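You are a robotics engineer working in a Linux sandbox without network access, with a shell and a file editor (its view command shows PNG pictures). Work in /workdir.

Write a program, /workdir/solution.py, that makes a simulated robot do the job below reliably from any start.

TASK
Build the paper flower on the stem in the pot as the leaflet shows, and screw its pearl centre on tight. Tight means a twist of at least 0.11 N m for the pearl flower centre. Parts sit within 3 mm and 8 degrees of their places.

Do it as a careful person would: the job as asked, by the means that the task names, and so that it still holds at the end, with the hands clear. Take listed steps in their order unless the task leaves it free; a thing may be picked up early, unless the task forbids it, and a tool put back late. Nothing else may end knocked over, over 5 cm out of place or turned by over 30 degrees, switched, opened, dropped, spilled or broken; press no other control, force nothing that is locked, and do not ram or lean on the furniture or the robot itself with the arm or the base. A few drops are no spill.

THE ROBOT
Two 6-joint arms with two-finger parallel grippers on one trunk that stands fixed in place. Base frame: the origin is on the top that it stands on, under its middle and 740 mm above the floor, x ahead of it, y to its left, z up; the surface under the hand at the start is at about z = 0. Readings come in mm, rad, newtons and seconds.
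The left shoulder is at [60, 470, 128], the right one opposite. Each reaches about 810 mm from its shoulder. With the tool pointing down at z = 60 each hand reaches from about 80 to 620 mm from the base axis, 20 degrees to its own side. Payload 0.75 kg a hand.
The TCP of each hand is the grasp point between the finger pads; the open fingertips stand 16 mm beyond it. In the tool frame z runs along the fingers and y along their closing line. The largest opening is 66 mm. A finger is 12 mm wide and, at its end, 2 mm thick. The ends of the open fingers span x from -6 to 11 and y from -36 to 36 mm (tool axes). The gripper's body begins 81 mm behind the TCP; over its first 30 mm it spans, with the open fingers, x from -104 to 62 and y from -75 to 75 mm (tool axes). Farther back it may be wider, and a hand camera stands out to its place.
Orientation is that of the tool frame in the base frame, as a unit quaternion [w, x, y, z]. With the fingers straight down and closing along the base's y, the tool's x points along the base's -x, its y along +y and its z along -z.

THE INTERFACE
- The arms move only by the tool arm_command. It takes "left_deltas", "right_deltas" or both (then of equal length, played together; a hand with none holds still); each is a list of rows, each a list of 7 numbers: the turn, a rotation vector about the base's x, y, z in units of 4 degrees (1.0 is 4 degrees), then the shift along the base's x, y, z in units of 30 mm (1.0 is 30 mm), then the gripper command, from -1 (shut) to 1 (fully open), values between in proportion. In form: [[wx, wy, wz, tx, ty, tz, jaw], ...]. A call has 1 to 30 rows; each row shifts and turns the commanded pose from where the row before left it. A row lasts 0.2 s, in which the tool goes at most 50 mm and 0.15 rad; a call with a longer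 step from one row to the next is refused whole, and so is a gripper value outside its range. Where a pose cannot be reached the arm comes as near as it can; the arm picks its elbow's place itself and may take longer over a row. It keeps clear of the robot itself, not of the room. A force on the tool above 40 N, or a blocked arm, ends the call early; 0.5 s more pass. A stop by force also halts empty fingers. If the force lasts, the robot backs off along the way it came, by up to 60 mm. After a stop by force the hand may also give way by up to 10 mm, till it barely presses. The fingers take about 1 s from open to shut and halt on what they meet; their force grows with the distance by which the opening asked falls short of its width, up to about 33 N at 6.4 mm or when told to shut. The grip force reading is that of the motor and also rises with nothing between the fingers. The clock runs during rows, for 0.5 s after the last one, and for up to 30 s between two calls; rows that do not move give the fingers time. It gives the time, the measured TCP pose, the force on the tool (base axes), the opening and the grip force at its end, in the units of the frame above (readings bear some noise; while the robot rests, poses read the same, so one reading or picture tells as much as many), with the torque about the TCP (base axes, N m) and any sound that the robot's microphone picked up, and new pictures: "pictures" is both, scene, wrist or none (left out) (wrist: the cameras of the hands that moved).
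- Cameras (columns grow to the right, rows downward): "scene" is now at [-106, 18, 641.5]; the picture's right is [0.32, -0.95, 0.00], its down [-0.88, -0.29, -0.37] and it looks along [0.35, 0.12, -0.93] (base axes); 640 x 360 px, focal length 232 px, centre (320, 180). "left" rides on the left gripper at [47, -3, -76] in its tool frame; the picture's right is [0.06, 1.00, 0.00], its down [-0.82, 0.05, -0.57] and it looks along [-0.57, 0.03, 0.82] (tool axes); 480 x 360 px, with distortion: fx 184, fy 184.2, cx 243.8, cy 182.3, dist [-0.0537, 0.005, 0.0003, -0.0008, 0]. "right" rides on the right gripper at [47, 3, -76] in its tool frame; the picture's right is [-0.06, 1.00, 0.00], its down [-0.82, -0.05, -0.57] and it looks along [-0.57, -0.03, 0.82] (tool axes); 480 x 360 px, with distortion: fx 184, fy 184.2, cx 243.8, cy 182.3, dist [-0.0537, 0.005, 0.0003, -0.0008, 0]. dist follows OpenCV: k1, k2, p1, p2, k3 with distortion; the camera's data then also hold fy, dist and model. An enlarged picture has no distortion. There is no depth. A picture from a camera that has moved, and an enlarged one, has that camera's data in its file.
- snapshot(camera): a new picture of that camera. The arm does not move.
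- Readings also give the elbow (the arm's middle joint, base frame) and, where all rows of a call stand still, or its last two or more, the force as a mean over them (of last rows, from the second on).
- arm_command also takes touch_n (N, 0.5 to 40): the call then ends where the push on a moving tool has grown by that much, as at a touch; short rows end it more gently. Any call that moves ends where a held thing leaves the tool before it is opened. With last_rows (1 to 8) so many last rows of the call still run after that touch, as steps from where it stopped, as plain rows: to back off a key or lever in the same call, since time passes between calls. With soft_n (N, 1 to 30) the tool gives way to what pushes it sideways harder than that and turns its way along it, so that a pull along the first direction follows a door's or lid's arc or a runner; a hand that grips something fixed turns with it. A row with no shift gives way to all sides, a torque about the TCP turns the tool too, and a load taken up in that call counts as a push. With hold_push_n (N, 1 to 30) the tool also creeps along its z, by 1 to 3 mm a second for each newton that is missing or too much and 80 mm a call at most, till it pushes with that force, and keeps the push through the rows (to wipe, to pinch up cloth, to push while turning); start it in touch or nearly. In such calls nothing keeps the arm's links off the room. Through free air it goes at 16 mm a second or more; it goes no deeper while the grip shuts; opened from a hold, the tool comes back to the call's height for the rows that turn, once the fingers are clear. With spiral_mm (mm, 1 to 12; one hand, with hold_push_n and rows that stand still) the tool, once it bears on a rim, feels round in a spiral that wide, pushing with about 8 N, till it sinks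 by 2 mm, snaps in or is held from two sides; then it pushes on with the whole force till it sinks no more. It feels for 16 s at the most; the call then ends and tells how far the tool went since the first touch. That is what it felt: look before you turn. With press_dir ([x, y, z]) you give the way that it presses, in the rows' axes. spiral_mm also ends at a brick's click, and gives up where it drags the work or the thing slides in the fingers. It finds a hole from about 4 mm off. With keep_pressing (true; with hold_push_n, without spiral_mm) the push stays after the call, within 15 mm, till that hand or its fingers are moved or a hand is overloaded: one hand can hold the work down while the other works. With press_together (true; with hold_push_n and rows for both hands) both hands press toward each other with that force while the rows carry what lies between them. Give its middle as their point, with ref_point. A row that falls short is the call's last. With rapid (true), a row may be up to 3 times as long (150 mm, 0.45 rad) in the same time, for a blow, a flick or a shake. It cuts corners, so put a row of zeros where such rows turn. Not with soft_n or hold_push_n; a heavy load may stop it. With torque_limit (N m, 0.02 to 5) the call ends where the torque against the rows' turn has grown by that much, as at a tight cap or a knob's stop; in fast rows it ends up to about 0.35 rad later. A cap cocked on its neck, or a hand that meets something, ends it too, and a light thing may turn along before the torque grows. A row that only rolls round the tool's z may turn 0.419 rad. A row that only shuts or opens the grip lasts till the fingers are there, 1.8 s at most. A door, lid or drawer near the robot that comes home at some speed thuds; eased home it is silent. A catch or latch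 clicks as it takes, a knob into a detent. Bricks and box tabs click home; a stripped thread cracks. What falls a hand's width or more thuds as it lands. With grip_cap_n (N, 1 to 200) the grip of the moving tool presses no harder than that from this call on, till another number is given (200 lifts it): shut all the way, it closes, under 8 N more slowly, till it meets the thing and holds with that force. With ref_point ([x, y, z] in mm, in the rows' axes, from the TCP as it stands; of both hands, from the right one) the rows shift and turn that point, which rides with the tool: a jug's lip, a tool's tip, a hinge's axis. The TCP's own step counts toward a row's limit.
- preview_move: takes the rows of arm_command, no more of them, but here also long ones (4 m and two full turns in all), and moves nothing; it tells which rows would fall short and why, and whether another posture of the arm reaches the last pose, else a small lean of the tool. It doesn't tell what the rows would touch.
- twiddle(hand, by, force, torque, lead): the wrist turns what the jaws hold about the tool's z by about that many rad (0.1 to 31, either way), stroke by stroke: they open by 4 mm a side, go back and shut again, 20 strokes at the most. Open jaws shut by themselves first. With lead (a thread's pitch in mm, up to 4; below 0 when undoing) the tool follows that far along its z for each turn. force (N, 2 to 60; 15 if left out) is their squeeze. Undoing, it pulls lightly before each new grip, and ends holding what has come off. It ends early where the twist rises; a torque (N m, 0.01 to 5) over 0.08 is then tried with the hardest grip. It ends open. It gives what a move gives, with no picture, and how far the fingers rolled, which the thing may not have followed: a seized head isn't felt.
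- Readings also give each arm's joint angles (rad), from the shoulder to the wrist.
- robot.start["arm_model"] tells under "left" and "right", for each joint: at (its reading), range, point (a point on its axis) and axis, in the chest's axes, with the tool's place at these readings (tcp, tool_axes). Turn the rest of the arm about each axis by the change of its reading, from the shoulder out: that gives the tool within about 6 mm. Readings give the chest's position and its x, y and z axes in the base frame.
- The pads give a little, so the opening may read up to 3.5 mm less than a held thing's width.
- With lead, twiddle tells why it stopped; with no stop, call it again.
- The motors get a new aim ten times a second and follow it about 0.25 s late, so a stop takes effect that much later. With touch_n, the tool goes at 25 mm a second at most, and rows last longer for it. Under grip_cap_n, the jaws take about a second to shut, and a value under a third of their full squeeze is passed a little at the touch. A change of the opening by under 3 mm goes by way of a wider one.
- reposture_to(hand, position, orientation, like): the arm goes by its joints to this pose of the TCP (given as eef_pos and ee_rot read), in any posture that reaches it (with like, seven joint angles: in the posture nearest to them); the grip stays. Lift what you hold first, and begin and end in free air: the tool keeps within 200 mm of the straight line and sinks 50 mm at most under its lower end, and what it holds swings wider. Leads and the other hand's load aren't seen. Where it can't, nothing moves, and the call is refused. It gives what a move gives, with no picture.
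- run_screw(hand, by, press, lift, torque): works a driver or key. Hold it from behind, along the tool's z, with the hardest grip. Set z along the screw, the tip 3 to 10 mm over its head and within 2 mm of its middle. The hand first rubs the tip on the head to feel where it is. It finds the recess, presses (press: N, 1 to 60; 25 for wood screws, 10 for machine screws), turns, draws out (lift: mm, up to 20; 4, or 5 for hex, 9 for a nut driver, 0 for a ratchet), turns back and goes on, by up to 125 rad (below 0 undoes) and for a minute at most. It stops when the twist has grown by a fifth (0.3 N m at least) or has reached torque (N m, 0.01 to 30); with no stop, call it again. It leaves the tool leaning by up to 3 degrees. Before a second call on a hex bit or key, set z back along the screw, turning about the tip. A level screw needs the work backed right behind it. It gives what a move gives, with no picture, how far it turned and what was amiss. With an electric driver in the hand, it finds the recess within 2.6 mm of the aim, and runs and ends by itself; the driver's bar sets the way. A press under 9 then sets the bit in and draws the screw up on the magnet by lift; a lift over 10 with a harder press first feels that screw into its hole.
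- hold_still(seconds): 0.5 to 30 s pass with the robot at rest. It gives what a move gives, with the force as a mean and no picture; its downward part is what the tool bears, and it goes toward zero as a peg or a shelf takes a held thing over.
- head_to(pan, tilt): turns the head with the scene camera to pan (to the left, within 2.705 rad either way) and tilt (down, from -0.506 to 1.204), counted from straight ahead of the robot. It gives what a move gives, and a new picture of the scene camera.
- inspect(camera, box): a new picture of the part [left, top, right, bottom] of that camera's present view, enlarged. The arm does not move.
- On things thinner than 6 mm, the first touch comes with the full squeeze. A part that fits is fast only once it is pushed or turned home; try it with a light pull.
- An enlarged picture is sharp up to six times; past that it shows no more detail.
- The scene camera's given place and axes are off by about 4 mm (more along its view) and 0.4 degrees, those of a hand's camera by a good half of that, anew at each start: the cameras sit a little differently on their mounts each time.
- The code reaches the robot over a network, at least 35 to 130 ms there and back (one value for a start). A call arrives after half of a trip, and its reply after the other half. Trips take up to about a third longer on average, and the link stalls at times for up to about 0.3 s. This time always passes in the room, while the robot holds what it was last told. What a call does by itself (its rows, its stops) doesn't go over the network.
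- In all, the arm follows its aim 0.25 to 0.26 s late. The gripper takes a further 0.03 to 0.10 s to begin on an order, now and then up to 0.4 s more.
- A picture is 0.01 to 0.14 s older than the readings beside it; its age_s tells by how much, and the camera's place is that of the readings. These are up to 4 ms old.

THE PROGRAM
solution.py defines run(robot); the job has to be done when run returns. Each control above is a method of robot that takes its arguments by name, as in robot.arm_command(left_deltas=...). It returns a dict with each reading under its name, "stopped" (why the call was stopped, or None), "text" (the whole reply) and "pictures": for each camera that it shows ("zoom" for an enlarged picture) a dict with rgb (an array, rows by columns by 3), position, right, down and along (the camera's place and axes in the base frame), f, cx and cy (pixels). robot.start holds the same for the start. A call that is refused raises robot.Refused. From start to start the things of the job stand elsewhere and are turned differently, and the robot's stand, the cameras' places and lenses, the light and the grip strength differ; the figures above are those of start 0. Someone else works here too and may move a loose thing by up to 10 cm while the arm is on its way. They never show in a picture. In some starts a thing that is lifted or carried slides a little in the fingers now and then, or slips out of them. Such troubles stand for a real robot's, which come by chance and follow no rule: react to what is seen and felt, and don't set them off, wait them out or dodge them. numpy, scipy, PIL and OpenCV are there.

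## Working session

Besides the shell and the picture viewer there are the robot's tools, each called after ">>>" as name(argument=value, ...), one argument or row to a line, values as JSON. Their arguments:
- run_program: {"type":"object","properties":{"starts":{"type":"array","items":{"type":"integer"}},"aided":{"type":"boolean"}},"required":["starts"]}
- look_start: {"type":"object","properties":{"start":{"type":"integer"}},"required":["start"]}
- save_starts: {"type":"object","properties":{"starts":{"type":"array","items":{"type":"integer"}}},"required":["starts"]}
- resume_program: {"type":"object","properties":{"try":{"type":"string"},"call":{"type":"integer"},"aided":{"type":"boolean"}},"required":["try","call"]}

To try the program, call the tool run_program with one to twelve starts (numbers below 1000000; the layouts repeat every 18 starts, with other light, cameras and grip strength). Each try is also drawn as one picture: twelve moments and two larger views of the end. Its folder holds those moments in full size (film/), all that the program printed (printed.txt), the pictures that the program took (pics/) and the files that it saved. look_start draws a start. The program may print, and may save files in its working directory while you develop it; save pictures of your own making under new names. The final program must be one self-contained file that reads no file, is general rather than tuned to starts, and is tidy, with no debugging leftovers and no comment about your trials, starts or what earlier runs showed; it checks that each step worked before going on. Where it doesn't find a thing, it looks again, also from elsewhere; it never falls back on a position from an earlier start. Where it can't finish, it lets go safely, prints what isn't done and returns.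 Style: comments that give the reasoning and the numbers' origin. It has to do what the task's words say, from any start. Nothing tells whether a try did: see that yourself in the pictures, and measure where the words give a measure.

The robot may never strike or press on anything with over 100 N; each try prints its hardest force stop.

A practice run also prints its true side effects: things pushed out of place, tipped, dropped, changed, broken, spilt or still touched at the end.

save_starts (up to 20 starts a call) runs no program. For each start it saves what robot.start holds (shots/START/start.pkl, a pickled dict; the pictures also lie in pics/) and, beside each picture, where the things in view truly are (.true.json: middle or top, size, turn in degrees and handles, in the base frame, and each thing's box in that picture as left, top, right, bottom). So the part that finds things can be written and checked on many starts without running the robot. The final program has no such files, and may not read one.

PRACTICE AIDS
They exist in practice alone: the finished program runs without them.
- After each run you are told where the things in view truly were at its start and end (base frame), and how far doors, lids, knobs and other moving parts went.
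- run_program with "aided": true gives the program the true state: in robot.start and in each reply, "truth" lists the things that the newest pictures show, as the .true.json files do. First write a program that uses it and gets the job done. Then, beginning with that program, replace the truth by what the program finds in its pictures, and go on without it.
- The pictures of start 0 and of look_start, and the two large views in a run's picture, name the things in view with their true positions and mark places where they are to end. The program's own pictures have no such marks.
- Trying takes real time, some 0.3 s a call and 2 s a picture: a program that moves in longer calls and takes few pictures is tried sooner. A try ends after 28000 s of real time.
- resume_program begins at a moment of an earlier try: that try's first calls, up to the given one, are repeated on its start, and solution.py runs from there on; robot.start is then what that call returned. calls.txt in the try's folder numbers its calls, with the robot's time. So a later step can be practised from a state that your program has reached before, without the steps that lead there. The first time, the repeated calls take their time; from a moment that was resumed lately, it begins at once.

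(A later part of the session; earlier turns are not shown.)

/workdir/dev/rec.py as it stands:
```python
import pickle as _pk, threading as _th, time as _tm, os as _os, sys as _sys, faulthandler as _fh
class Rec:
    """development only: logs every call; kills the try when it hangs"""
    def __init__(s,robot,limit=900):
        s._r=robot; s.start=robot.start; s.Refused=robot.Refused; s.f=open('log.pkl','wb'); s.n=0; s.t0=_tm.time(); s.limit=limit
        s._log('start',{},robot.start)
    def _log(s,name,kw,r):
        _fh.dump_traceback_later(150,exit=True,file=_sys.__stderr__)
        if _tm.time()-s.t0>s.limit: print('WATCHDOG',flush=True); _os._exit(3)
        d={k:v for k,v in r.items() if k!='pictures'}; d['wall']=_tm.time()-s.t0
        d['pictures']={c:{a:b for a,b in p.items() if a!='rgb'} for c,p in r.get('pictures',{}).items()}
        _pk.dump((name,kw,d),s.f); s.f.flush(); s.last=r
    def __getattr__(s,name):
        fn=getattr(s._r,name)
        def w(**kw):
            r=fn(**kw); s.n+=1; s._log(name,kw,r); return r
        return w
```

```bash
cd /workdir && ls && wc -l src/*.py dev/*.py && cat b.sh && cat src/10_geom.py src/20_calib.py
```

```text
__pycache__
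an.py
b.sh
c3.py
c4.py
cal1.py
cal2.py
cal6.pkl
dev
ed.py
fr.py
lay.py
lib.py
mont.py
pics
py
runs
shots
solution.py
src
start0
   146 src/10_geom.py
   314 src/20_calib.py
   333 src/30_motion.py
   294 src/40_shapes.py
    78 src/45_held.py
   157 src/50_survey.py
   186 src/60_job.py
    20 dev/base0.py
    26 dev/kin0.py
    34 dev/meas.py
    22 dev/offline.py
    54 dev/petals.py
    17 dev/rec.py
    22 dev/t1.py
    16 dev/t2.py
    30 dev/t3.py
    41 dev/t4.py
    38 dev/t5.py
     6 dev/t6.py
     9 dev/t7.py
    22 dev/t8.py
    20 dev/t9.py
    79 dev/trace.py
  1964 total
#!/bin/bash
cd /workdir; cat dev/rec.py src/*.py dev/trace.py dev/$1.py > solution.py; python -m py_compile solution.py; date
import itertools
from collections import namedtuple
from functools import cached_property

import cv2
import numpy as np
from scipy.interpolate import CubicSpline
from scipy.spatial.transform import Rotation

# ------------------------------------------------------------------------------------------------
# Geometry. Millimetres and radians; a pose is a 4 x 4 matrix, and most helpers take stacks of them.
# ------------------------------------------------------------------------------------------------

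DEG = np.pi / 180
UP = np.array([0.0, 0.0, 1.0])
norm = np.linalg.norm


def unit(v):
    return v / (norm(v, axis=-1, keepdims=True) + 1e-12)


def wrap(angle, period=2 * np.pi):
    return (angle + period / 2) % period - period / 2


def turn(axis, angle):
    """Turn about the x, y or z axis (0, 1, 2)."""
    angle = np.asarray(angle, float)
    pose = np.zeros(angle.shape + (4, 4))
    i, j = (axis + 1) % 3, (axis + 2) % 3
    pose[..., axis, axis] = pose[..., 3, 3] = 1
    pose[..., i, i] = pose[..., j, j] = np.cos(angle)
    pose[..., j, i] = np.sin(angle)
    pose[..., i, j] = -pose[..., j, i]
    return pose


def shift(x=0.0, y=0.0, z=0.0):
    offset = np.stack(np.broadcast_arrays(x, y, z), -1)
    pose = np.tile(np.eye(4), offset.shape[:-1] + (1, 1))
    pose[..., :3, 3] = offset
    return pose


def motion(six):
    """Pose from a rotation vector and a shift."""
    pose = np.eye(4)
    pose[:3, :3] = cv2.Rodrigues(np.array(six[:3], float))[0]
    pose[:3, 3] = six[3:]
    return pose


def rotvec(pose):
    return Rotation.from_matrix(pose[..., :3, :3]).as_rotvec()


def inverse(pose):
    return np.linalg.inv(pose)


def apply(pose, points):
    points = np.asarray(points, float)
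    if points.ndim == 1:
        return pose[..., :3, :3] @ points + pose[..., :3, 3]
    return points @ np.swapaxes(pose[..., :3, :3], -1, -2) + pose[..., None, :3, 3]


def between(a, b, share):
    """The pose that share of the way from a to b, on a straight line."""
    pose = a @ motion([*rotvec(inverse(a) @ b) * share, 0, 0, 0])
    pose[:3, 3] += (b - a)[:3, 3] * share
    return pose


def tilt_of(pose):
    return np.arccos(np.clip(pose[..., 2, 2], -1, 1))


def yaw_of(pose):
    """Turn about the vertical that is left when the pose is stood upright the shortest way."""
    return np.arctan2(pose[1, 0] - pose[0, 1], pose[0, 0] + pose[1, 1])


def circle(radius, z, count):
    angle = np.arange(count) * 2 * np.pi / count
    return np.c_[radius * np.cos(angle), radius * np.sin(angle), np.full(count, float(z))]


class Chain:
    """One arm as robot.start["arm_model"] gives it: a turret, two links and a ball wrist."""

    JOINTS = [0, 1, 3, 4, 5, 6]  # the third of the seven readings is a fixed dummy

    def __init__(self, start, hand):
        model = start["arm_model"][hand]
        points = np.array(model["point"])
        upper = points[3] - points[1]
        self.limits = np.array(model["range"])[self.JOINTS]
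        self.sense = model["axis"][0][2]  # the arms mirror each other
        self.shoulder = points[1] + np.round(start["chest position"])
        self.upper, self.fore = norm(upper), norm(points[5] - points[3])
        self.hand = norm(model["tcp"] - points[5])
        self.crank = np.arctan2(np.cross(model["axis"][1], UP) @ upper, upper[2]) - model["at"][1]

    def links(self, q):
        """Elbow point, wrist point and tool pose."""
        q = np.moveaxis(np.asarray(q, float), -1, 0)
        turret = turn(2, self.sense * q[0])
        elbow = self.shoulder + (turret @ turn(1, q[1] + self.crank))[..., :3, 2] * self.upper
        fore = turret @ turn(1, q[1] + q[2])
        wrist = elbow + fore[..., :3, 2] * self.fore
        tool = fore @ turn(2, self.sense * q[3]) @ turn(1, q[4]) @ turn(2, self.sense * q[5])
        tool[..., :3, 3] = wrist + tool[..., :3, 2] * self.hand
        return elbow, wrist, tool

    def forward(self, q):
        return self.links(q)[2]

    def solve(self, tool):
        """Joint angles with the elbow up and the wrist bent forward. Out of reach, the elbow comes out straight."""
        reach = tool[..., :3, 3] - tool[..., :3, 2] * self.hand - self.shoulder
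        heading = np.arctan2(reach[..., 1], reach[..., 0])
        cosine = ((reach ** 2).sum(-1) - self.upper ** 2 - self.fore ** 2) / (2 * self.upper * self.fore)
        bend = np.arccos(np.clip(cosine, -1, 1))
        lean = (np.arctan2(norm(reach[..., :2], axis=-1), reach[..., 2])
                - np.arctan2(self.fore * np.sin(bend), self.upper + self.fore * np.cos(bend)))
        rest = turn(1, -lean - bend) @ turn(2, -heading) @ tool
        return np.stack([self.sense * heading, lean - self.crank, bend + self.crank,
                         self.sense * np.arctan2(rest[..., 1, 2], rest[..., 0, 2]), tilt_of(rest),
                         self.sense * np.arctan2(rest[..., 2, 1], -rest[..., 2, 0])], -1)

    def levers(self, q):
        """How far the weight hangs out beyond the shoulder and the elbow, in metres."""
        elbow, wrist, tool = self.links(q)
        out = turn(2, self.sense * np.asarray(q)[..., 0])[..., :3, 0]
        hand = (wrist + tool[..., :3, 3]) / 2
        fore = ((wrist + hand) / 2 - elbow) * out
        return np.stack([((elbow - self.shoulder) * out + 0.6 * fore).sum(-1), fore.sum(-1)], -1) / 1000

    def wrist_levers(self, q):
        """How fast the hand's direction sinks with the forearm's roll and with the wrist's bend."""
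        q = np.moveaxis(np.asarray(q, float), -1, 0)
        pitch = q[1] + q[2]
        return np.stack([-np.sin(pitch) * np.sin(q[3]) * np.sin(q[4]),
                         np.cos(pitch) * np.sin(q[4]) + np.sin(pitch) * np.cos(q[3]) * np.cos(q[4])], -1)


# ------------------------------------------------------------------------------------------------
# Pictures, and the calibration that turns the motors' readings into true poses
# ------------------------------------------------------------------------------------------------

HANDS = ("left", "right")
BOARD_SIZES = ((290, 300), (290, 260))  # the two work boards, along x and y
BOARD_TOP = 6.0
FINGERTIPS = np.array([0.0, 0.0, 16.0])  # in tool axes
BOARD_BORDER = 5.5  # width of the wooden strip round each board


def read_pose(picture):
    pose = shift(*picture["position"])
    axes = np.array([picture["right"], picture["down"], picture["along"]]).T
    pose[:3, :3] = Rotation.from_matrix(axes).as_matrix()
    return pose


def read_joints(hand, reply):
    """These are less noisy than the reading of the tool's pose."""
    return np.array(reply[hand + "_joint angles"])[Chain.JOINTS]


def sample(image, pixels):
    """Bilinear samples of an image; zero outside it."""
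    flat = np.nan_to_num(pixels.reshape(-1, 2), nan=-9).astype(np.float32)
    rows = -(-len(flat) // 1024) + 1  # cv2.remap takes no very long rows
    values = cv2.remap(image, np.resize(flat, (rows, 1024, 2)), None, cv2.INTER_LINEAR)
    return values.reshape(rows * 1024, -1)[:len(flat)].reshape(pixels.shape[:-1] + image.shape[2:])


def blur(image, sigma):
    return cv2.GaussianBlur(image.astype(np.float32), (0, 0), sigma)


def disc(radius):
    return cv2.getStructuringElement(cv2.MORPH_ELLIPSE, (2 * int(radius) + 1,) * 2)


def robust_fit(misses, x, spread, rounds):
    """Gauss-Newton with Cauchy weights. misses(x) counts in standard deviations; x is expected
    within spread of zero. Gives the best x and its covariance."""
    for _ in range(rounds):
        miss = misses(x)
        slope = np.stack([misses(x + step) - miss for step in np.diag(spread * 1e-4)], 1) * 1e4
        weighted = slope.T / (1 + (miss / 2) ** 2)
        covariance = inverse(weighted @ slope + np.eye(len(x)))
        x = x - spread * (covariance @ (weighted @ miss + x / spread))
    return x, covariance * np.outer(spread, spread)


class View:
    """A picture with its lens. Its pose follows the calibration as that improves."""

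    def __init__(self, picture, camera, calibration):
        self.camera, self.calibration = camera, calibration
        self.rgb = np.asarray(picture["rgb"], np.float32)
        self.size = np.array(self.rgb.shape[1::-1])
        self.f = np.array([picture["f"], picture.get("fy", picture["f"])])
        self.centre = np.array([picture["cx"], picture["cy"]]) - 0.5  # pixel middles are whole numbers here
        self.dist = np.array(picture.get("dist", np.zeros(5)), float)
        self.read = read_pose(picture)
        self.layers = {}
        if camera in HANDS:
            self.q = calibration.chains[camera].solve(self.read @ inverse(calibration.mounts[camera]))
        self.pose = calibration.camera_poses([self])[0]

    @property
    def eye(self):
        return self.pose[:3, 3]

    def to_pixels(self, local):
        """Pixels of points given in the camera's own axes."""
        xy = np.clip(local[..., :2] / np.maximum(local[..., 2:], 1.0), -3, 3)
        if self.dist.any():
            k1, k2, p1, p2, _ = self.dist
            r2 = (xy ** 2).sum(-1, keepdims=True)
            xy = xy * (1 + k1 * r2 + k2 * r2 ** 2 + 2 * xy @ [[p2], [p1]]) + r2 * [p2, p1]
        return xy * self.f + self.centre

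    def project(self, points, pose=None):
        return self.to_pixels(apply(inverse(self.pose if pose is None else pose), points))

    def rays(self, pixels):
        xy = (np.asarray(pixels, float) - self.centre) / self.f
        xy = cv2.undistortPoints(xy.reshape(-1, 1, 2), np.eye(3), self.dist).reshape(xy.shape)
        return unit(xy @ self.pose[:3, :2].T + self.pose[:3, 2])

    def on_level(self, pixels, z):
        rays = self.rays(pixels)
        return self.eye + rays * (z - self.eye[2]) / np.minimum(rays[..., 2:], -1e-3)

    def scale(self, point):
        """Pixels per millimetre at that point."""
        return self.f[0] / max((point - self.eye) @ self.pose[:3, 2], 30.0)

    def inside(self, pixels, margin=0):
        return ((pixels >= margin) & (pixels <= self.size - 1 - margin)).all(-1)

    @cached_property
    def chroma(self):
        """Colour as a complex number: its angle is the hue, its size the saturation."""
        rgb = blur(self.rgb, 0.8)
        level = rgb.mean(2) + 12
        fading = np.minimum(130 / level, 1)[..., None]  # a cast shows less in the highlights
        red, green, blue = np.moveaxis(rgb / self.calibration.grey(self.camera) ** fading, -1, 0)
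        return (red - (green + blue) / 2 + 0.866j * (green - blue)) / level

    @cached_property
    def black(self):
        """Where the robot's own black parts may be."""
        return ((blur(self.rgb.max(2), 0.8) < 55) & (abs(self.chroma) < 0.25)).astype(np.float32)

    def layer(self, colour):
        """From 0 to 1, how much each pixel has of a colour (hue, saturation); for None, its brightness."""
        if colour not in self.layers:
            if colour is None:
                layer = 1.5 * np.log(self.rgb.mean(2) + 20)
            else:
                along = self.chroma * np.exp(-1j * colour[0] * DEG) / colour[1]
                layer = np.clip(1.6 * (along.real - 1.5 * abs(along.imag)) - 0.45, 0, 1)
                if colour[1] <= 0.1:  # nearly white: the tint tells it in the shade, the brightness in the light
                    layer = 0.6 * layer + self.layer(None)
            self.layers[colour] = blur(layer, 0.9)
        return self.layers[colour]


class Calibration:
    """The hands truly stand some degrees off their readings. That is well described by a zero error
    of each joint, some sag under weight, the seat of each arm's foot and that of each camera. All are fitted
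    together to the wooden borders of the two boards, as seen by all three cameras."""

    # Expected size of: joint zeros, sag of shoulder and elbow per metre of lever, sag of the wrist,
    # the camera's turn and shift on its mount, the turn and shift of the arm's foot.
    ARM = np.r_[np.array([0.6, 0.5, 0.7, 3, 2.5, 3.5, 0.7, 0.8, 0.2]) * DEG,
                [0.25 * DEG] * 3, [2.5] * 3, [0.3 * DEG] * 3, [2.0] * 3]
    SCENE = np.r_[[0.4 * DEG] * 3, 4, 4, 6]
    BOARD = np.r_[2 * DEG, 12, 12]
    SPREAD = np.r_[ARM, ARM, SCENE, BOARD, BOARD]
    SLOTS = {"left": slice(0, 21), "right": slice(21, 42), "scene": slice(42, 48), "boards": slice(48, 54)}

    def __init__(self, start):
        self.chains = {hand: Chain(start, hand) for hand in HANDS}
        self.mounts = {hand: inverse(chain.forward(read_joints(hand, start))) @ read_pose(start["pictures"][hand])
                       for hand, chain in self.chains.items()}
        self.x = np.zeros(len(self.SPREAD))
        self.covariance = np.diag(self.SPREAD ** 2)
        self.boards = []
        self.sightings = []
        self.fingertips = {}  # the point midway between them, in each hand camera's axes
        self.greys = {camera: [] for camera in start["pictures"]}

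    def grey(self, camera):
        """This camera's colour cast, as it shows on the grey boards."""
        return np.median(self.greys[camera] or [np.ones(3)], 0).astype(np.float32)

    def joint_error(self, hand, q, x):
        arm, chain = x[self.SLOTS[hand]], self.chains[hand]
        error = np.zeros(np.shape(q)) + arm[:6]
        error[..., 1:3] += arm[6:8] * chain.levers(q)
        error[..., 3:5] += arm[8] * chain.wrist_levers(q)
        return error

    def foot(self, hand, x):
        place = self.chains[hand].shoulder[:2]
        return shift(*place) @ motion(x[self.SLOTS[hand]][15:]) @ shift(*-place)

    def true_tool(self, hand, q, x=None):
        x = self.x if x is None else x
        return self.foot(hand, x) @ self.chains[hand].forward(q + self.joint_error(hand, q, x))

    def joints_for(self, hand, tool):
        """The readings at which the tool truly has this pose."""
        q = self.chains[hand].solve(inverse(self.foot(hand, self.x)) @ tool)
        return q - self.joint_error(hand, q - self.x[self.SLOTS[hand]][:6], self.x)

    def mount(self, hand, x=None):
        x = self.x if x is None else x
        return self.mounts[hand] @ motion(x[self.SLOTS[hand]][9:15])

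    def camera_poses(self, views, x=None):
        """True poses of some views of one camera."""
        x = self.x if x is None else x
        camera = views[0].camera
        if camera == "scene":
            return np.array([view.read for view in views]) @ motion(x[self.SLOTS[camera]])
        return self.true_tool(camera, np.array([view.q for view in views]), x) @ self.mount(camera, x)

    @staticmethod
    def border(size, along=0.0, inset=BOARD_BORDER / 2):
        """Points round a board's top face, in the board's axes."""
        corners = np.array([[1, 1, 0], [-1, 1, 0], [-1, -1, 0], [1, -1, 0]]) * (np.r_[size, 0] / 2 - inset)
        shares = np.linspace(0.04, 0.96, 30)[:, None] + along
        return np.concatenate([a + (b - a) * shares for a, b in zip(corners, np.roll(corners, -1, 0))])

    def board_poses(self, x=None):
        x = self.x if x is None else x
        return [board @ shift(dx, dy) @ turn(2, yaw)
                for board, (yaw, dx, dy) in zip(self.boards, x[self.SLOTS["boards"]].reshape(2, 3))]

    def floor(self, points, margin=0.0):
        """Height of the bench, or of a board that lies within margin, under each point."""
        return BOARD_TOP * np.any([(abs(apply(inverse(pose), points)[..., :2]) < np.array(size) / 2 + margin).all(-1)
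                                   for pose, size in zip(self.board_poses(), BOARD_SIZES)], 0)

    def border_points(self, x, eyes, along=0.0):
        """The middle of the wood as seen from these places: from outside, the side face shows too."""
        inner, outer = (np.concatenate([apply(pose, self.border(size, along, inset))
                                        for pose, size in zip(self.board_poses(x), BOARD_SIZES)])
                        for inset in (BOARD_BORDER, 0))
        side_shows = ((eyes[..., None, :] - outer) * (outer - inner)).sum(-1, keepdims=True) > 0
        return (inner + outer - side_shows * UP * BOARD_TOP) / 2

    @staticmethod
    def woodiness(view):
        """Bright where a narrow strip is yellower than what lies on both sides of it."""
        red, green, blue = np.moveaxis(blur(view.rgb, 0.7), -1, 0)
        yellow = ((red + green) / 2 - blue) * 140 / np.percentile(green, 70)
        return np.clip(cv2.morphologyEx(yellow.astype(np.float32), cv2.MORPH_TOPHAT, disc(9)), 0, 80)

    def find_boards(self, view):
        """Match each board's outline against a plan of the table (2 mm cells) made from a scene view."""
        grid = np.stack(np.meshgrid(np.arange(0, 660, 2.0), np.arange(-620, 560, 2.0), [BOARD_TOP], indexing="ij"), -1)
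        plan = sample(np.minimum(self.woodiness(view), 25), view.project(grid[:, :, 0]))
        plan = blur(plan, 1.5) - blur(plan, 6)
        self.boards = []
        for size in BOARD_SIZES:
            found = []
            for yaw in np.arange(-44, 45) * DEG:
                cells = np.round(apply(turn(2, yaw), self.border(size))[:, :2] / 2).astype(int)
                outline = np.zeros((221, 221), np.float32)
                outline[tuple((cells + 110).T)] = 1 / len(cells)
                _, score, _, (j, i) = cv2.minMaxLoc(cv2.filter2D(plan, -1, outline, borderType=cv2.BORDER_CONSTANT))
                found.append((score, shift(*grid[i, j, 0]) @ turn(2, yaw)))
            score, pose = max(found, key=lambda entry: entry[0])
            if score < 3:
                return False
            self.boards.append(pose)
            plan[(abs(apply(inverse(pose), grid[:, :, 0])[..., :2]) < np.array(size) / 2 + 6).all(-1)] = 0
        return True

    def pose_covariance(self, view):
        back = inverse(self.camera_poses([view])[0])
        moves = np.array([back @ self.camera_poses([view], self.x + step)[0] for step in np.diag(self.SPREAD * 1e-3)])
        slope = np.c_[rotvec(moves), moves[:, :3, 3]].T / (self.SPREAD * 1e-3)
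        return slope @ self.covariance @ slope.T + np.diag([0.1 * DEG] * 3 + [0.5] * 3) ** 2

    def add(self, view):
        """Find the borders in this view and fit everything anew. Tells whether the view was of use."""
        wood = self.woodiness(view)
        pose, covariance = self.camera_poses([view])[0], self.pose_covariance(view)
        points, ahead = self.border_points(self.x, pose[:3, 3]), self.border_points(self.x, pose[:3, 3], 0.005)

        # The best of many likely poses brings each border within reach of the search across it.
        ridges = blur(np.minimum(wood, 30), 2.5) - blur(np.minimum(wood, 30), 8)
        root = np.linalg.cholesky(covariance)
        draws = np.random.default_rng(0).normal(size=(2500, 6))
        best = np.zeros(6)
        for width in (1.3, 0.4, 0.15):
            tries = best + draws * width
            poses = pose @ np.array([motion(root @ draw) for draw in tries])
            scores = sample(ridges, view.project(points, poses)).sum(1) - 2 * (tries ** 2).sum(1)
            best = tries[scores.argmax()]

        smooth = blur(wood, 1.3)
        robot = cv2.dilate((view.rgb.max(2) < 0.4 * np.percentile(view.rgb, 70)).astype(np.float32), disc(3))
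        for reach in (7, 4, 3):
            now = pose @ motion(root @ best)
            pixels = view.project(points, now)
            normals = unit(view.project(ahead, now) - pixels)[:, ::-1] * [1, -1]
            steps = np.arange(-reach, reach + 1.0)
            profiles = sample(smooth, pixels[:, None] + normals[:, None] * steps[:, None])
            offsets, heights = peaks(profiles)
            seen = (heights > 14) & view.inside(pixels, 8) & (sample(robot, pixels) == 0)
            if seen.sum() < 25:
                return False
            targets, normals = (pixels + normals * (offsets - reach)[:, None])[seen], normals[seen]

            def misses(draw):
                return ((view.project(points[seen], pose @ motion(root @ draw)) - targets) * normals).sum(1) / 0.4

            best, _ = robust_fit(misses, best, np.ones(6), 4)
        if self.sightings and ((abs(misses(best)) < 2).sum() < max(25, 0.6 * seen.sum()) or norm(best) > 7):
            return False
        self.sightings.append((view, seen, targets, normals))
        self.x, self.covariance = robust_fit(self.misses, self.x, self.SPREAD, 8)
        view.pose = self.camera_poses([view])[0]
        spots = view.project(apply(np.array(self.board_poses()), np.r_[circle(60, 0, 40), circle(110, 0, 80)]))
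        colours = sample(blur(view.rgb, 1.5), spots[view.inside(spots, 3) & (sample(robot, spots) == 0)])
        self.greys[view.camera] += list(colours / colours.mean(1, keepdims=True))
        return True

    def misses(self, x):
        misses = [np.tile(apply(self.mount(hand, x), point) - FINGERTIPS, 9) / 0.6  # ninefold, as it is no outlier
                  for hand, point in self.fingertips.items()]
        for camera in ("scene",) + HANDS:
            sightings = [sighting for sighting in self.sightings if sighting[0].camera == camera]
            if sightings:
                poses = self.camera_poses([sighting[0] for sighting in sightings], x)
                misses += [((view.project(points[seen], pose) - targets) * normals).sum(1) / 0.4
                           for (view, seen, targets, normals), pose, points
                           in zip(sightings, poses, self.border_points(x, poses[:, :3, 3]))]
        return np.concatenate(misses)


def peaks(profiles):
    """Place (between samples) and height of each row's maximum; height 0 where that is at an end."""
    index = profiles.argmax(1)
    inner = np.clip(index, 1, profiles.shape[1] - 2)
    before, top, after = (profiles[np.arange(len(profiles)), inner + step] for step in (-1, 0, 1))
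    fraction = np.clip((after - before) / np.maximum(2 * (2 * top - before - after), 1e-6), -0.5, 0.5)
    return inner + fraction, np.where(index == inner, top, 0)
```

```bash
cd /workdir && cat src/30_motion.py
```

```text
# ------------------------------------------------------------------------------------------------
# Moving the arms
# ------------------------------------------------------------------------------------------------

class Setback(Exception):
    """A step did not work. The caller looks again and retries, or gives up."""


FULL_OPENING = 66.0
# The hand without its fingers as balls (x, y, z, radius in tool axes), read off side views of it:
# rail, camera, bracket, motor, wrist.
HAND_BALLS = np.array([[2, y, -86, 22] for y in (-60, -30, 0, 30, 60)]
                      + [[52, 0, -83, 12], [33, 0, -88, 10], [-89, 0, -116, 30], [-55, 0, -122, 22],
                         [-10, 0, -115, 30], [0, 0, -160, 38], [0, 0, -200, 40]], float)
# One finger; y counts outward from its pad.
FINGER_BALLS = np.array([[3, 1, 11, 5], [3, 4, 0, 10], [3, 9, -20, 17], [3, 14, -46, 27]], float)
NO_LOAD = np.zeros((0, 4))
# What is fixed to the bench, as upright cylinders (x, y, radius, bottom, top): the foot, clamp and
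# leaning pole of the head's mast, and the arms' feet.
FIXTURES = np.array([[0, 0, 52, 0, 25], [0, 0, 40, 0, 95]]
                    + [[-0.25 * z + 10, 0, 32, z, z + 60] for z in range(60, 660, 60)]
                    + [[60, y, radius, 0, top] for y in (-470, 470) for radius, top in ((102, 22), (68, 170))], float)
# Boxes (low corner, high corner): the back and side walls; and, with y counted from the middle of the
# left board, the neighbour's end of the bench with its tray of shirts.
WALLS = np.array([[[735, -999, 0], [999, 999, 999]], [[-999, -999, 0], [999, -640, 999]]], float)
NEIGHBOUR = np.array([[[195, 170, 0], [600, 999, 50]], [[205, 185, 0], [600, 999, 130]]], float)
LEAFLET_SIZE = (420, 297)  # A3
LEAFLET_STAND = shift(z=8) @ turn(1, 30 * DEG)  # its easel, seen from the middle of the lower edge


def box_gap(points, low, high):
    beyond = np.maximum(low - points, points - high)
    return norm(np.maximum(beyond, 0), axis=-1) + np.minimum(beyond.max(-1), 0)


class Room:
    """What the arms have to keep clear of."""

    def __init__(self):
        self.boxes = WALLS
        self.leaflet = None
        self.things = {}  # upright cylinders for each thing
        self.arms = {}

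    def gap(self, balls, ignore=()):
        """Least distance between a set of balls and all things and arms that are not to be ignored."""
        points = balls[..., :3]
        gap = np.min([box_gap(points, *box) for box in self.boxes], 0)
        if self.leaflet is not None:
            half, height = LEAFLET_SIZE[0] / 2, LEAFLET_SIZE[1]
            gap = np.minimum(gap, box_gap(apply(inverse(self.leaflet), points), [0, -half, -8], [200, half, height]))
        for x, y, radius, bottom, top in np.concatenate(
                [FIXTURES] + [shape for thing, shape in self.things.items() if thing not in ignore]):
            aside = np.hypot(points[..., 0] - x, points[..., 1] - y) - radius
            above = np.maximum(points[..., 2] - top, bottom - points[..., 2])
            gap = np.minimum(gap, np.where((aside > 0) & (above > 0), np.hypot(aside, above), np.maximum(aside, above)))
        for other in self.arms.values():
            if other.hand not in ignore:
                for *centre, radius in other.balls(other.q, FULL_OPENING):
                    gap = np.minimum(gap, norm(points - centre, axis=-1) - radius - 10)
        return (gap - balls[..., 3]).min(-1)


class Arm:
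    """One arm, steered by its joints so that their friction can be allowed for."""

    def __init__(self, robot, hand, calibration, room):
        self.robot, self.hand, self.calibration, self.room = robot, hand, calibration, room
        self.chain = calibration.chains[hand]
        self.side = np.sign(self.chain.shoulder[1])
        self.opening = FULL_OPENING  # as last ordered
        self.held, self.hold = None, None  # the part in the fingers, and its pose in tool axes
        self.note(robot.start)
        self.aim = self.q - np.mean(self.dead_band(self.q), 0)  # where the motors are taken to be aiming
        room.arms[hand] = self

    def note(self, reply):
        self.q = read_joints(self.hand, reply)
        self.width = reply[self.hand + "_gripper_width"]

    @property
    def tool(self):
        return self.calibration.true_tool(self.hand, self.q)

    @property
    def load(self):
        """Balls of what is held, in tool axes."""
        return self.held.balls_at(self.hold) if self.held else NO_LOAD

    def joints_for(self, tool):
        return self.calibration.joints_for(self.hand, tool)

    def dead_band(self, q):
        """Reading minus aim of each joint after turning up, and after turning down (measured by
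        stepping each to and fro). In between, friction holds the joint."""
        low = np.zeros(np.shape(q)) + [-4.5, -8, -2, -4, -3, -6.5]
        high = np.zeros(np.shape(q)) + [0.8, 10, 15, 2.5, 6.5, 0.5]
        lever = self.chain.levers(q)[..., 0]
        low[..., 1] += 35 * lever
        high[..., 1] += 95 * lever
        return low / 1000, high / 1000

    def balls(self, q, opening, load=None):
        """Fingers, hand, forearm, upper arm and load as balls in the base frame."""
        fingers = (FINGER_BALLS + [0, opening / 2, 0, 0])[:, None] * [[1, 1, 1, 1], [1, -1, 1, 1]]
        local = np.concatenate([fingers.reshape(-1, 4), HAND_BALLS, self.load if load is None else load])
        elbow, wrist, _ = self.chain.links(q)
        links = ([wrist + (elbow - wrist) * share for share in (0.15, 0.3, 0.5, 0.75, 1)]
                 + [elbow + (self.chain.shoulder - elbow) * 0.3])
        centres = np.concatenate([np.stack(links, -2),
                                  apply(self.calibration.true_tool(self.hand, q), local[:, :3])], -2)
        radii = np.broadcast_to(np.r_[36, 34, 30, 34, 42, 34, local[:, 3]], centres.shape[:-1])
        return np.concatenate([centres, radii[..., None]], -1)

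    def reserve(self, q):
        """How far (rad) the posture is from a joint's end, a straight elbow or a straight wrist."""
        ends = np.minimum(q - self.chain.limits[:, 0], self.chain.limits[:, 1] - q).min(-1)
        return np.min([ends - 0.04, q[..., 2] - self.chain.crank - 0.3, q[..., 4] - 0.3], 0)

    def clearance(self, q, opening=None, load=None, ignore=(), floor=True):
        """Least distance (mm) of the arm from the room and from itself; far below 0 if out of reach.
        Without floor, the fingertips and the load may come down to the bench."""
        balls = self.balls(q, max(self.opening, self.width) if opening is None else opening, load)
        body = balls[..., 10:14 + len(HAND_BALLS), :]  # from the fingers' roots to the wrist
        low = balls if floor else body
        gap = np.minimum(self.room.gap(balls, (self.hand, *ignore)), (low[..., 2] - low[..., 3]).min(-1) - BOARD_TOP)
        for k in range(3):
            apart = norm(body[..., :-3, :3] - balls[..., k:k + 1, :3], axis=-1) - body[..., :-3, 3]
            gap = np.minimum(gap, 3 * (apart.min(-1) - balls[..., k, 3]))  # known well, so it counts threefold
        return np.where(self.reserve(q) > 0, gap, -999)

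    def follow(self, path, **options):
        """Play joint waypoints, one a row. A joint that is to turn is aimed at the edge of its dead band,
        any other at the middle, where it stays put."""
        held, sense, aims = self.q.copy(), np.zeros(6), [self.aim]
        for q in np.clip(path, *(self.chain.limits + [0.015, -0.015]).T):
            turning = (abs(q - held) > 0.001) | ((q - held) * sense > 0)
            sense = np.where(turning, np.sign(q - held), sense)
            held = np.where(turning, q, held)
            low, high = self.dead_band(held)
            aim = held - (low + high) / 2 + sense * (high - low) / 2
            aims += list(self.spaced(aims[-1], aim, 48, 0.145))
        return self.play(aims[1:] + aims[-1:], **options)  # the arm needs a row more to get there

    def rest(self):
        """Take the pull off all joints, so that the arm does not creep on."""
        self.follow([self.q])

    def play(self, aims, **options):
        """Send the motors through these aims."""
        for first in range(0, len(aims), 30):
            part = np.array([self.aim, *aims[first:first + 30]])
            poses = self.chain.forward(part)
            rows = np.c_[rotvec(poses[1:] @ inverse(poses[:-1])) / (4 * DEG), np.diff(poses[:, :3, 3], axis=0) / 30,
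                         np.full(len(part) - 1, 2 * self.opening / FULL_OPENING - 1)]
            reply = self.robot.arm_command(**{self.hand + "_deltas": rows.tolist()}, **options)
            self.note(reply)
            self.aim = part[-1]
            if reply["stopped"] or "as far as the arm can" in reply["text"]:
                self.lose_aim()
                break
        return reply

    def lose_aim(self):
        """The robot has set the aim by itself, to about where the arm is."""
        self.aim = self.q - self.dead_band(self.q)[0]

    def mend_aim(self, before):
        """After a free move, each joint that turned shows where the motors are really aiming."""
        low, high = self.dead_band(self.q)
        lag = self.q - self.aim
        expected = np.where(self.q - before > 0.003, low, np.where(self.q - before < -0.003, high, np.clip(lag, low, high)))
        surprise = lag - expected
        self.aim = self.aim + surprise - 0.7 * np.clip(surprise, -0.008, 0.008)  # stick-slip scatters by that much

    def spaced(self, start, end, stride, angle):
        """Waypoints after start, so close that the tool moves by stride (mm) and angle at most."""
        poses = self.chain.forward(np.linspace(start, end, 9))
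        need = max(norm(np.diff(poses[:, :3, 3], axis=0), axis=1).max() / stride,
                   norm(rotvec(poses[1:] @ inverse(poses[:-1])), axis=1).max() / angle, abs(end - start).max() / 8 / 0.15)
        return np.linspace(start, end, int(need * 8) + 2)[1:]

    def free_move(self, path):
        before = self.q if len(path) < 3 else path[-3]
        reply = self.follow(path)
        if reply["stopped"]:
            raise Setback(f"the {self.hand} arm was stopped: {reply['stopped']}")
        self.mend_aim(before if len(path) < 3 else before + self.q - path[-1])

    def line_to(self, tool, stride):
        start = self.tool
        count = int(max(norm((tool - start)[:3, 3]) / stride, norm(rotvec(tool @ inverse(start))) / 0.08)) + 1
        path = self.joints_for(np.array([between(start, tool, (k + 1) / count) for k in range(count)]))
        if self.reserve(path).min() < min(self.reserve(self.q), 0) - 0.12:
            raise Setback(f"the {self.hand} arm cannot reach that far")
        return path

    def glide(self, tool, stride=12.0):
        """Move the tool on a straight line."""
        self.free_move(self.line_to(tool, stride))
        self.rest()

    def rates(self, point):
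        """How fast a point of the tool moves with each joint (mm per rad)."""
        return (apply(self.calibration.true_tool(self.hand, self.q + np.eye(6) * 1e-3), point) - apply(self.tool, point)) * 1e3

    @property
    def strain(self):
        """How far each joint's aim lies beyond what friction accounts for: it presses on something."""
        low, high = self.dead_band(self.q)
        return self.aim - np.clip(self.aim, self.q - high, self.q - low)

    def nudge(self, point, step):
        """Move a point of the tool a little or, where it is held back, press that much harder. The shoulder
        lowers it. The two light wrist joints steer it: they stick least, and on their short lever a slip counts least."""
        turns = self.strain
        turns[[1, 3, 4]] += np.linalg.solve(self.rates(point)[[1, 3, 4]].T, step)
        if step[2] == 0:
            turns[:3] = 0
        self.follow([self.q + turns])

    def settle(self, point, target, tolerance):
        """Bring a point of the tool over the target."""
        for _ in range(8):
            miss = (target - apply(self.tool, point)) * [1, 1, 0]
            if norm(miss) < tolerance:
                break
            self.nudge(point, 0.8 * miss)

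    def feed(self, point, target, overshoot=9.0):
        """Lower a point of the tool to the target in small steps, steering it back onto the plumb line each time:
        on a chamfer the soft wrist would swerve and jam. Gives up once it is held back by overshoot (mm; 10 press
        with about 7 N). Tells whether it got there."""
        stalls = 0
        for _ in range(40):
            miss = target - apply(self.tool, point)
            stalled = -self.strain @ self.rates(point)[:, 2] > overshoot
            stalls += stalled
            if miss[2] > -0.5 or stalls > 3:
                break
            self.nudge(point, np.r_[np.clip(miss[:2], -1.5, 1.5), -0.1 if stalled else -2])
        return miss[2] > -0.5

    def route(self, goal):
        """Corners of a clear way through joint space: direct, or by one or two postures in between."""
        ends = np.array([self.q, goal])
        margins = np.minimum(self.clearance(ends) - 2, 20)
        places = self.chain.forward(ends)[:, :3, 3]

        def clear(a, b):
            # 20 mm are kept, except next to an end that itself has less.
            path = np.linspace(a, b, 28, axis=-2)
            away = norm(self.chain.forward(path)[..., None, :3, 3] - places, axis=-1)
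            return (self.clearance(path) > np.minimum((margins + away / 6).min(-1), 20)).all(-1)

        def length(a, b):
            return norm((a - b) * [3, 3, 2, 1, 1, 0.7], axis=-1)

        if clear(*ends):
            return [goal]
        random = np.random.default_rng(0)
        vias = (self.q + (goal - self.q) * random.uniform(-0.1, 1.1, (1500, 6)) + random.uniform(0.1, 1, (1500, 1))
                * random.normal([0, -0.4, 0, 0, 0, 0], [0.3, 0.3, 0.4, 0.3, 0.4, 0.3], (1500, 6)))
        vias = vias[self.clearance(vias) > 20]
        vias = vias[np.argsort(length(self.q, vias) + length(vias, goal))]
        firsts, seconds = [], []
        for batch in np.array_split(vias, 30):
            there, back = clear(self.q, batch), clear(batch, goal)
            if (there & back).any():
                return [batch[there & back][0], goal]
            firsts, seconds = firsts + list(batch[there][:2]), seconds + list(batch[back][:2])
            if len(firsts) > 5 and len(seconds) > 5:
                pairs = np.array(list(itertools.product(firsts[-6:], seconds[-6:])))
                pairs = pairs[clear(pairs[:, 0], pairs[:, 1])]
                if len(pairs):
                    return [*pairs[0], goal]
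        raise Setback(f"no clear way for the {self.hand} arm")

    def travel(self, goal):
        """Go to a posture by a clear way."""
        for _ in range(3):
            corners = [self.q] + self.route(goal)
            path = np.concatenate([self.spaced(a, b, 35, 0.125) for a, b in zip(corners, corners[1:])])
            self.free_move(path)
            if abs(self.q - goal).max() < 0.03:
                return
        raise Setback(f"the {self.hand} arm does not get to its goal")

    def park(self):
        """Up and out to its own side, where the arm hides nothing from the head."""
        goal = self.chain.solve(shift(250, 480 * self.side, 300) @ turn(1, 165 * DEG))
        if abs(self.q - goal).max() > 0.1:
            self.travel(goal)

    def set_opening(self, opening):
        self.opening = opening
        rows = [[0.0] * 6 + [2 * opening / FULL_OPENING - 1]] * 2
        self.note(self.robot.arm_command(**{self.hand + "_deltas": rows}))


class Eyes:
    """Takes pictures."""

    def __init__(self, robot, calibration, room):
        self.robot, self.calibration, self.room = robot, calibration, room
        self.wide = {camera: View(picture, camera, calibration) for camera, picture in robot.start["pictures"].items()}

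    def turn_head(self, pan, tilt):
        picture = self.robot.head_to(pan=pan, tilt=tilt)["pictures"]["scene"]
        self.wide["scene"] = View(picture, "scene", self.calibration)
        return self.wide["scene"]

    def snapshot(self, camera):
        self.wide[camera] = View(self.robot.snapshot(camera=camera)["pictures"][camera], camera, self.calibration)
        return self.wide[camera]

    def zoom(self, camera, points):
        """An enlarged picture that holds these points."""
        wide = self.wide[camera]
        if camera == "scene":
            pose = self.calibration.camera_poses([wide])[0]
        else:
            pose = self.room.arms[camera].tool @ self.calibration.mount(camera)
        pixels = np.clip(wide.project(points, pose), 0, wide.size)
        size = wide.size * np.clip((np.ptp(pixels, axis=0) / wide.size).max(), 1 / 6, 0.95)  # sharp up to six times
        corner = np.clip((pixels.min(0) + pixels.max(0) - size) / 2, 0, wide.size - size)
        box = np.round(np.r_[corner, corner + size]).astype(int).tolist()
        return View(self.robot.inspect(camera=camera, box=box)["pictures"]["zoom"], camera, self.calibration)

    def zoom_on(self, camera, centre, radius):
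        return self.zoom(camera, centre + np.r_[circle(radius, 0, 12), [UP * radius, -UP * radius]])
```

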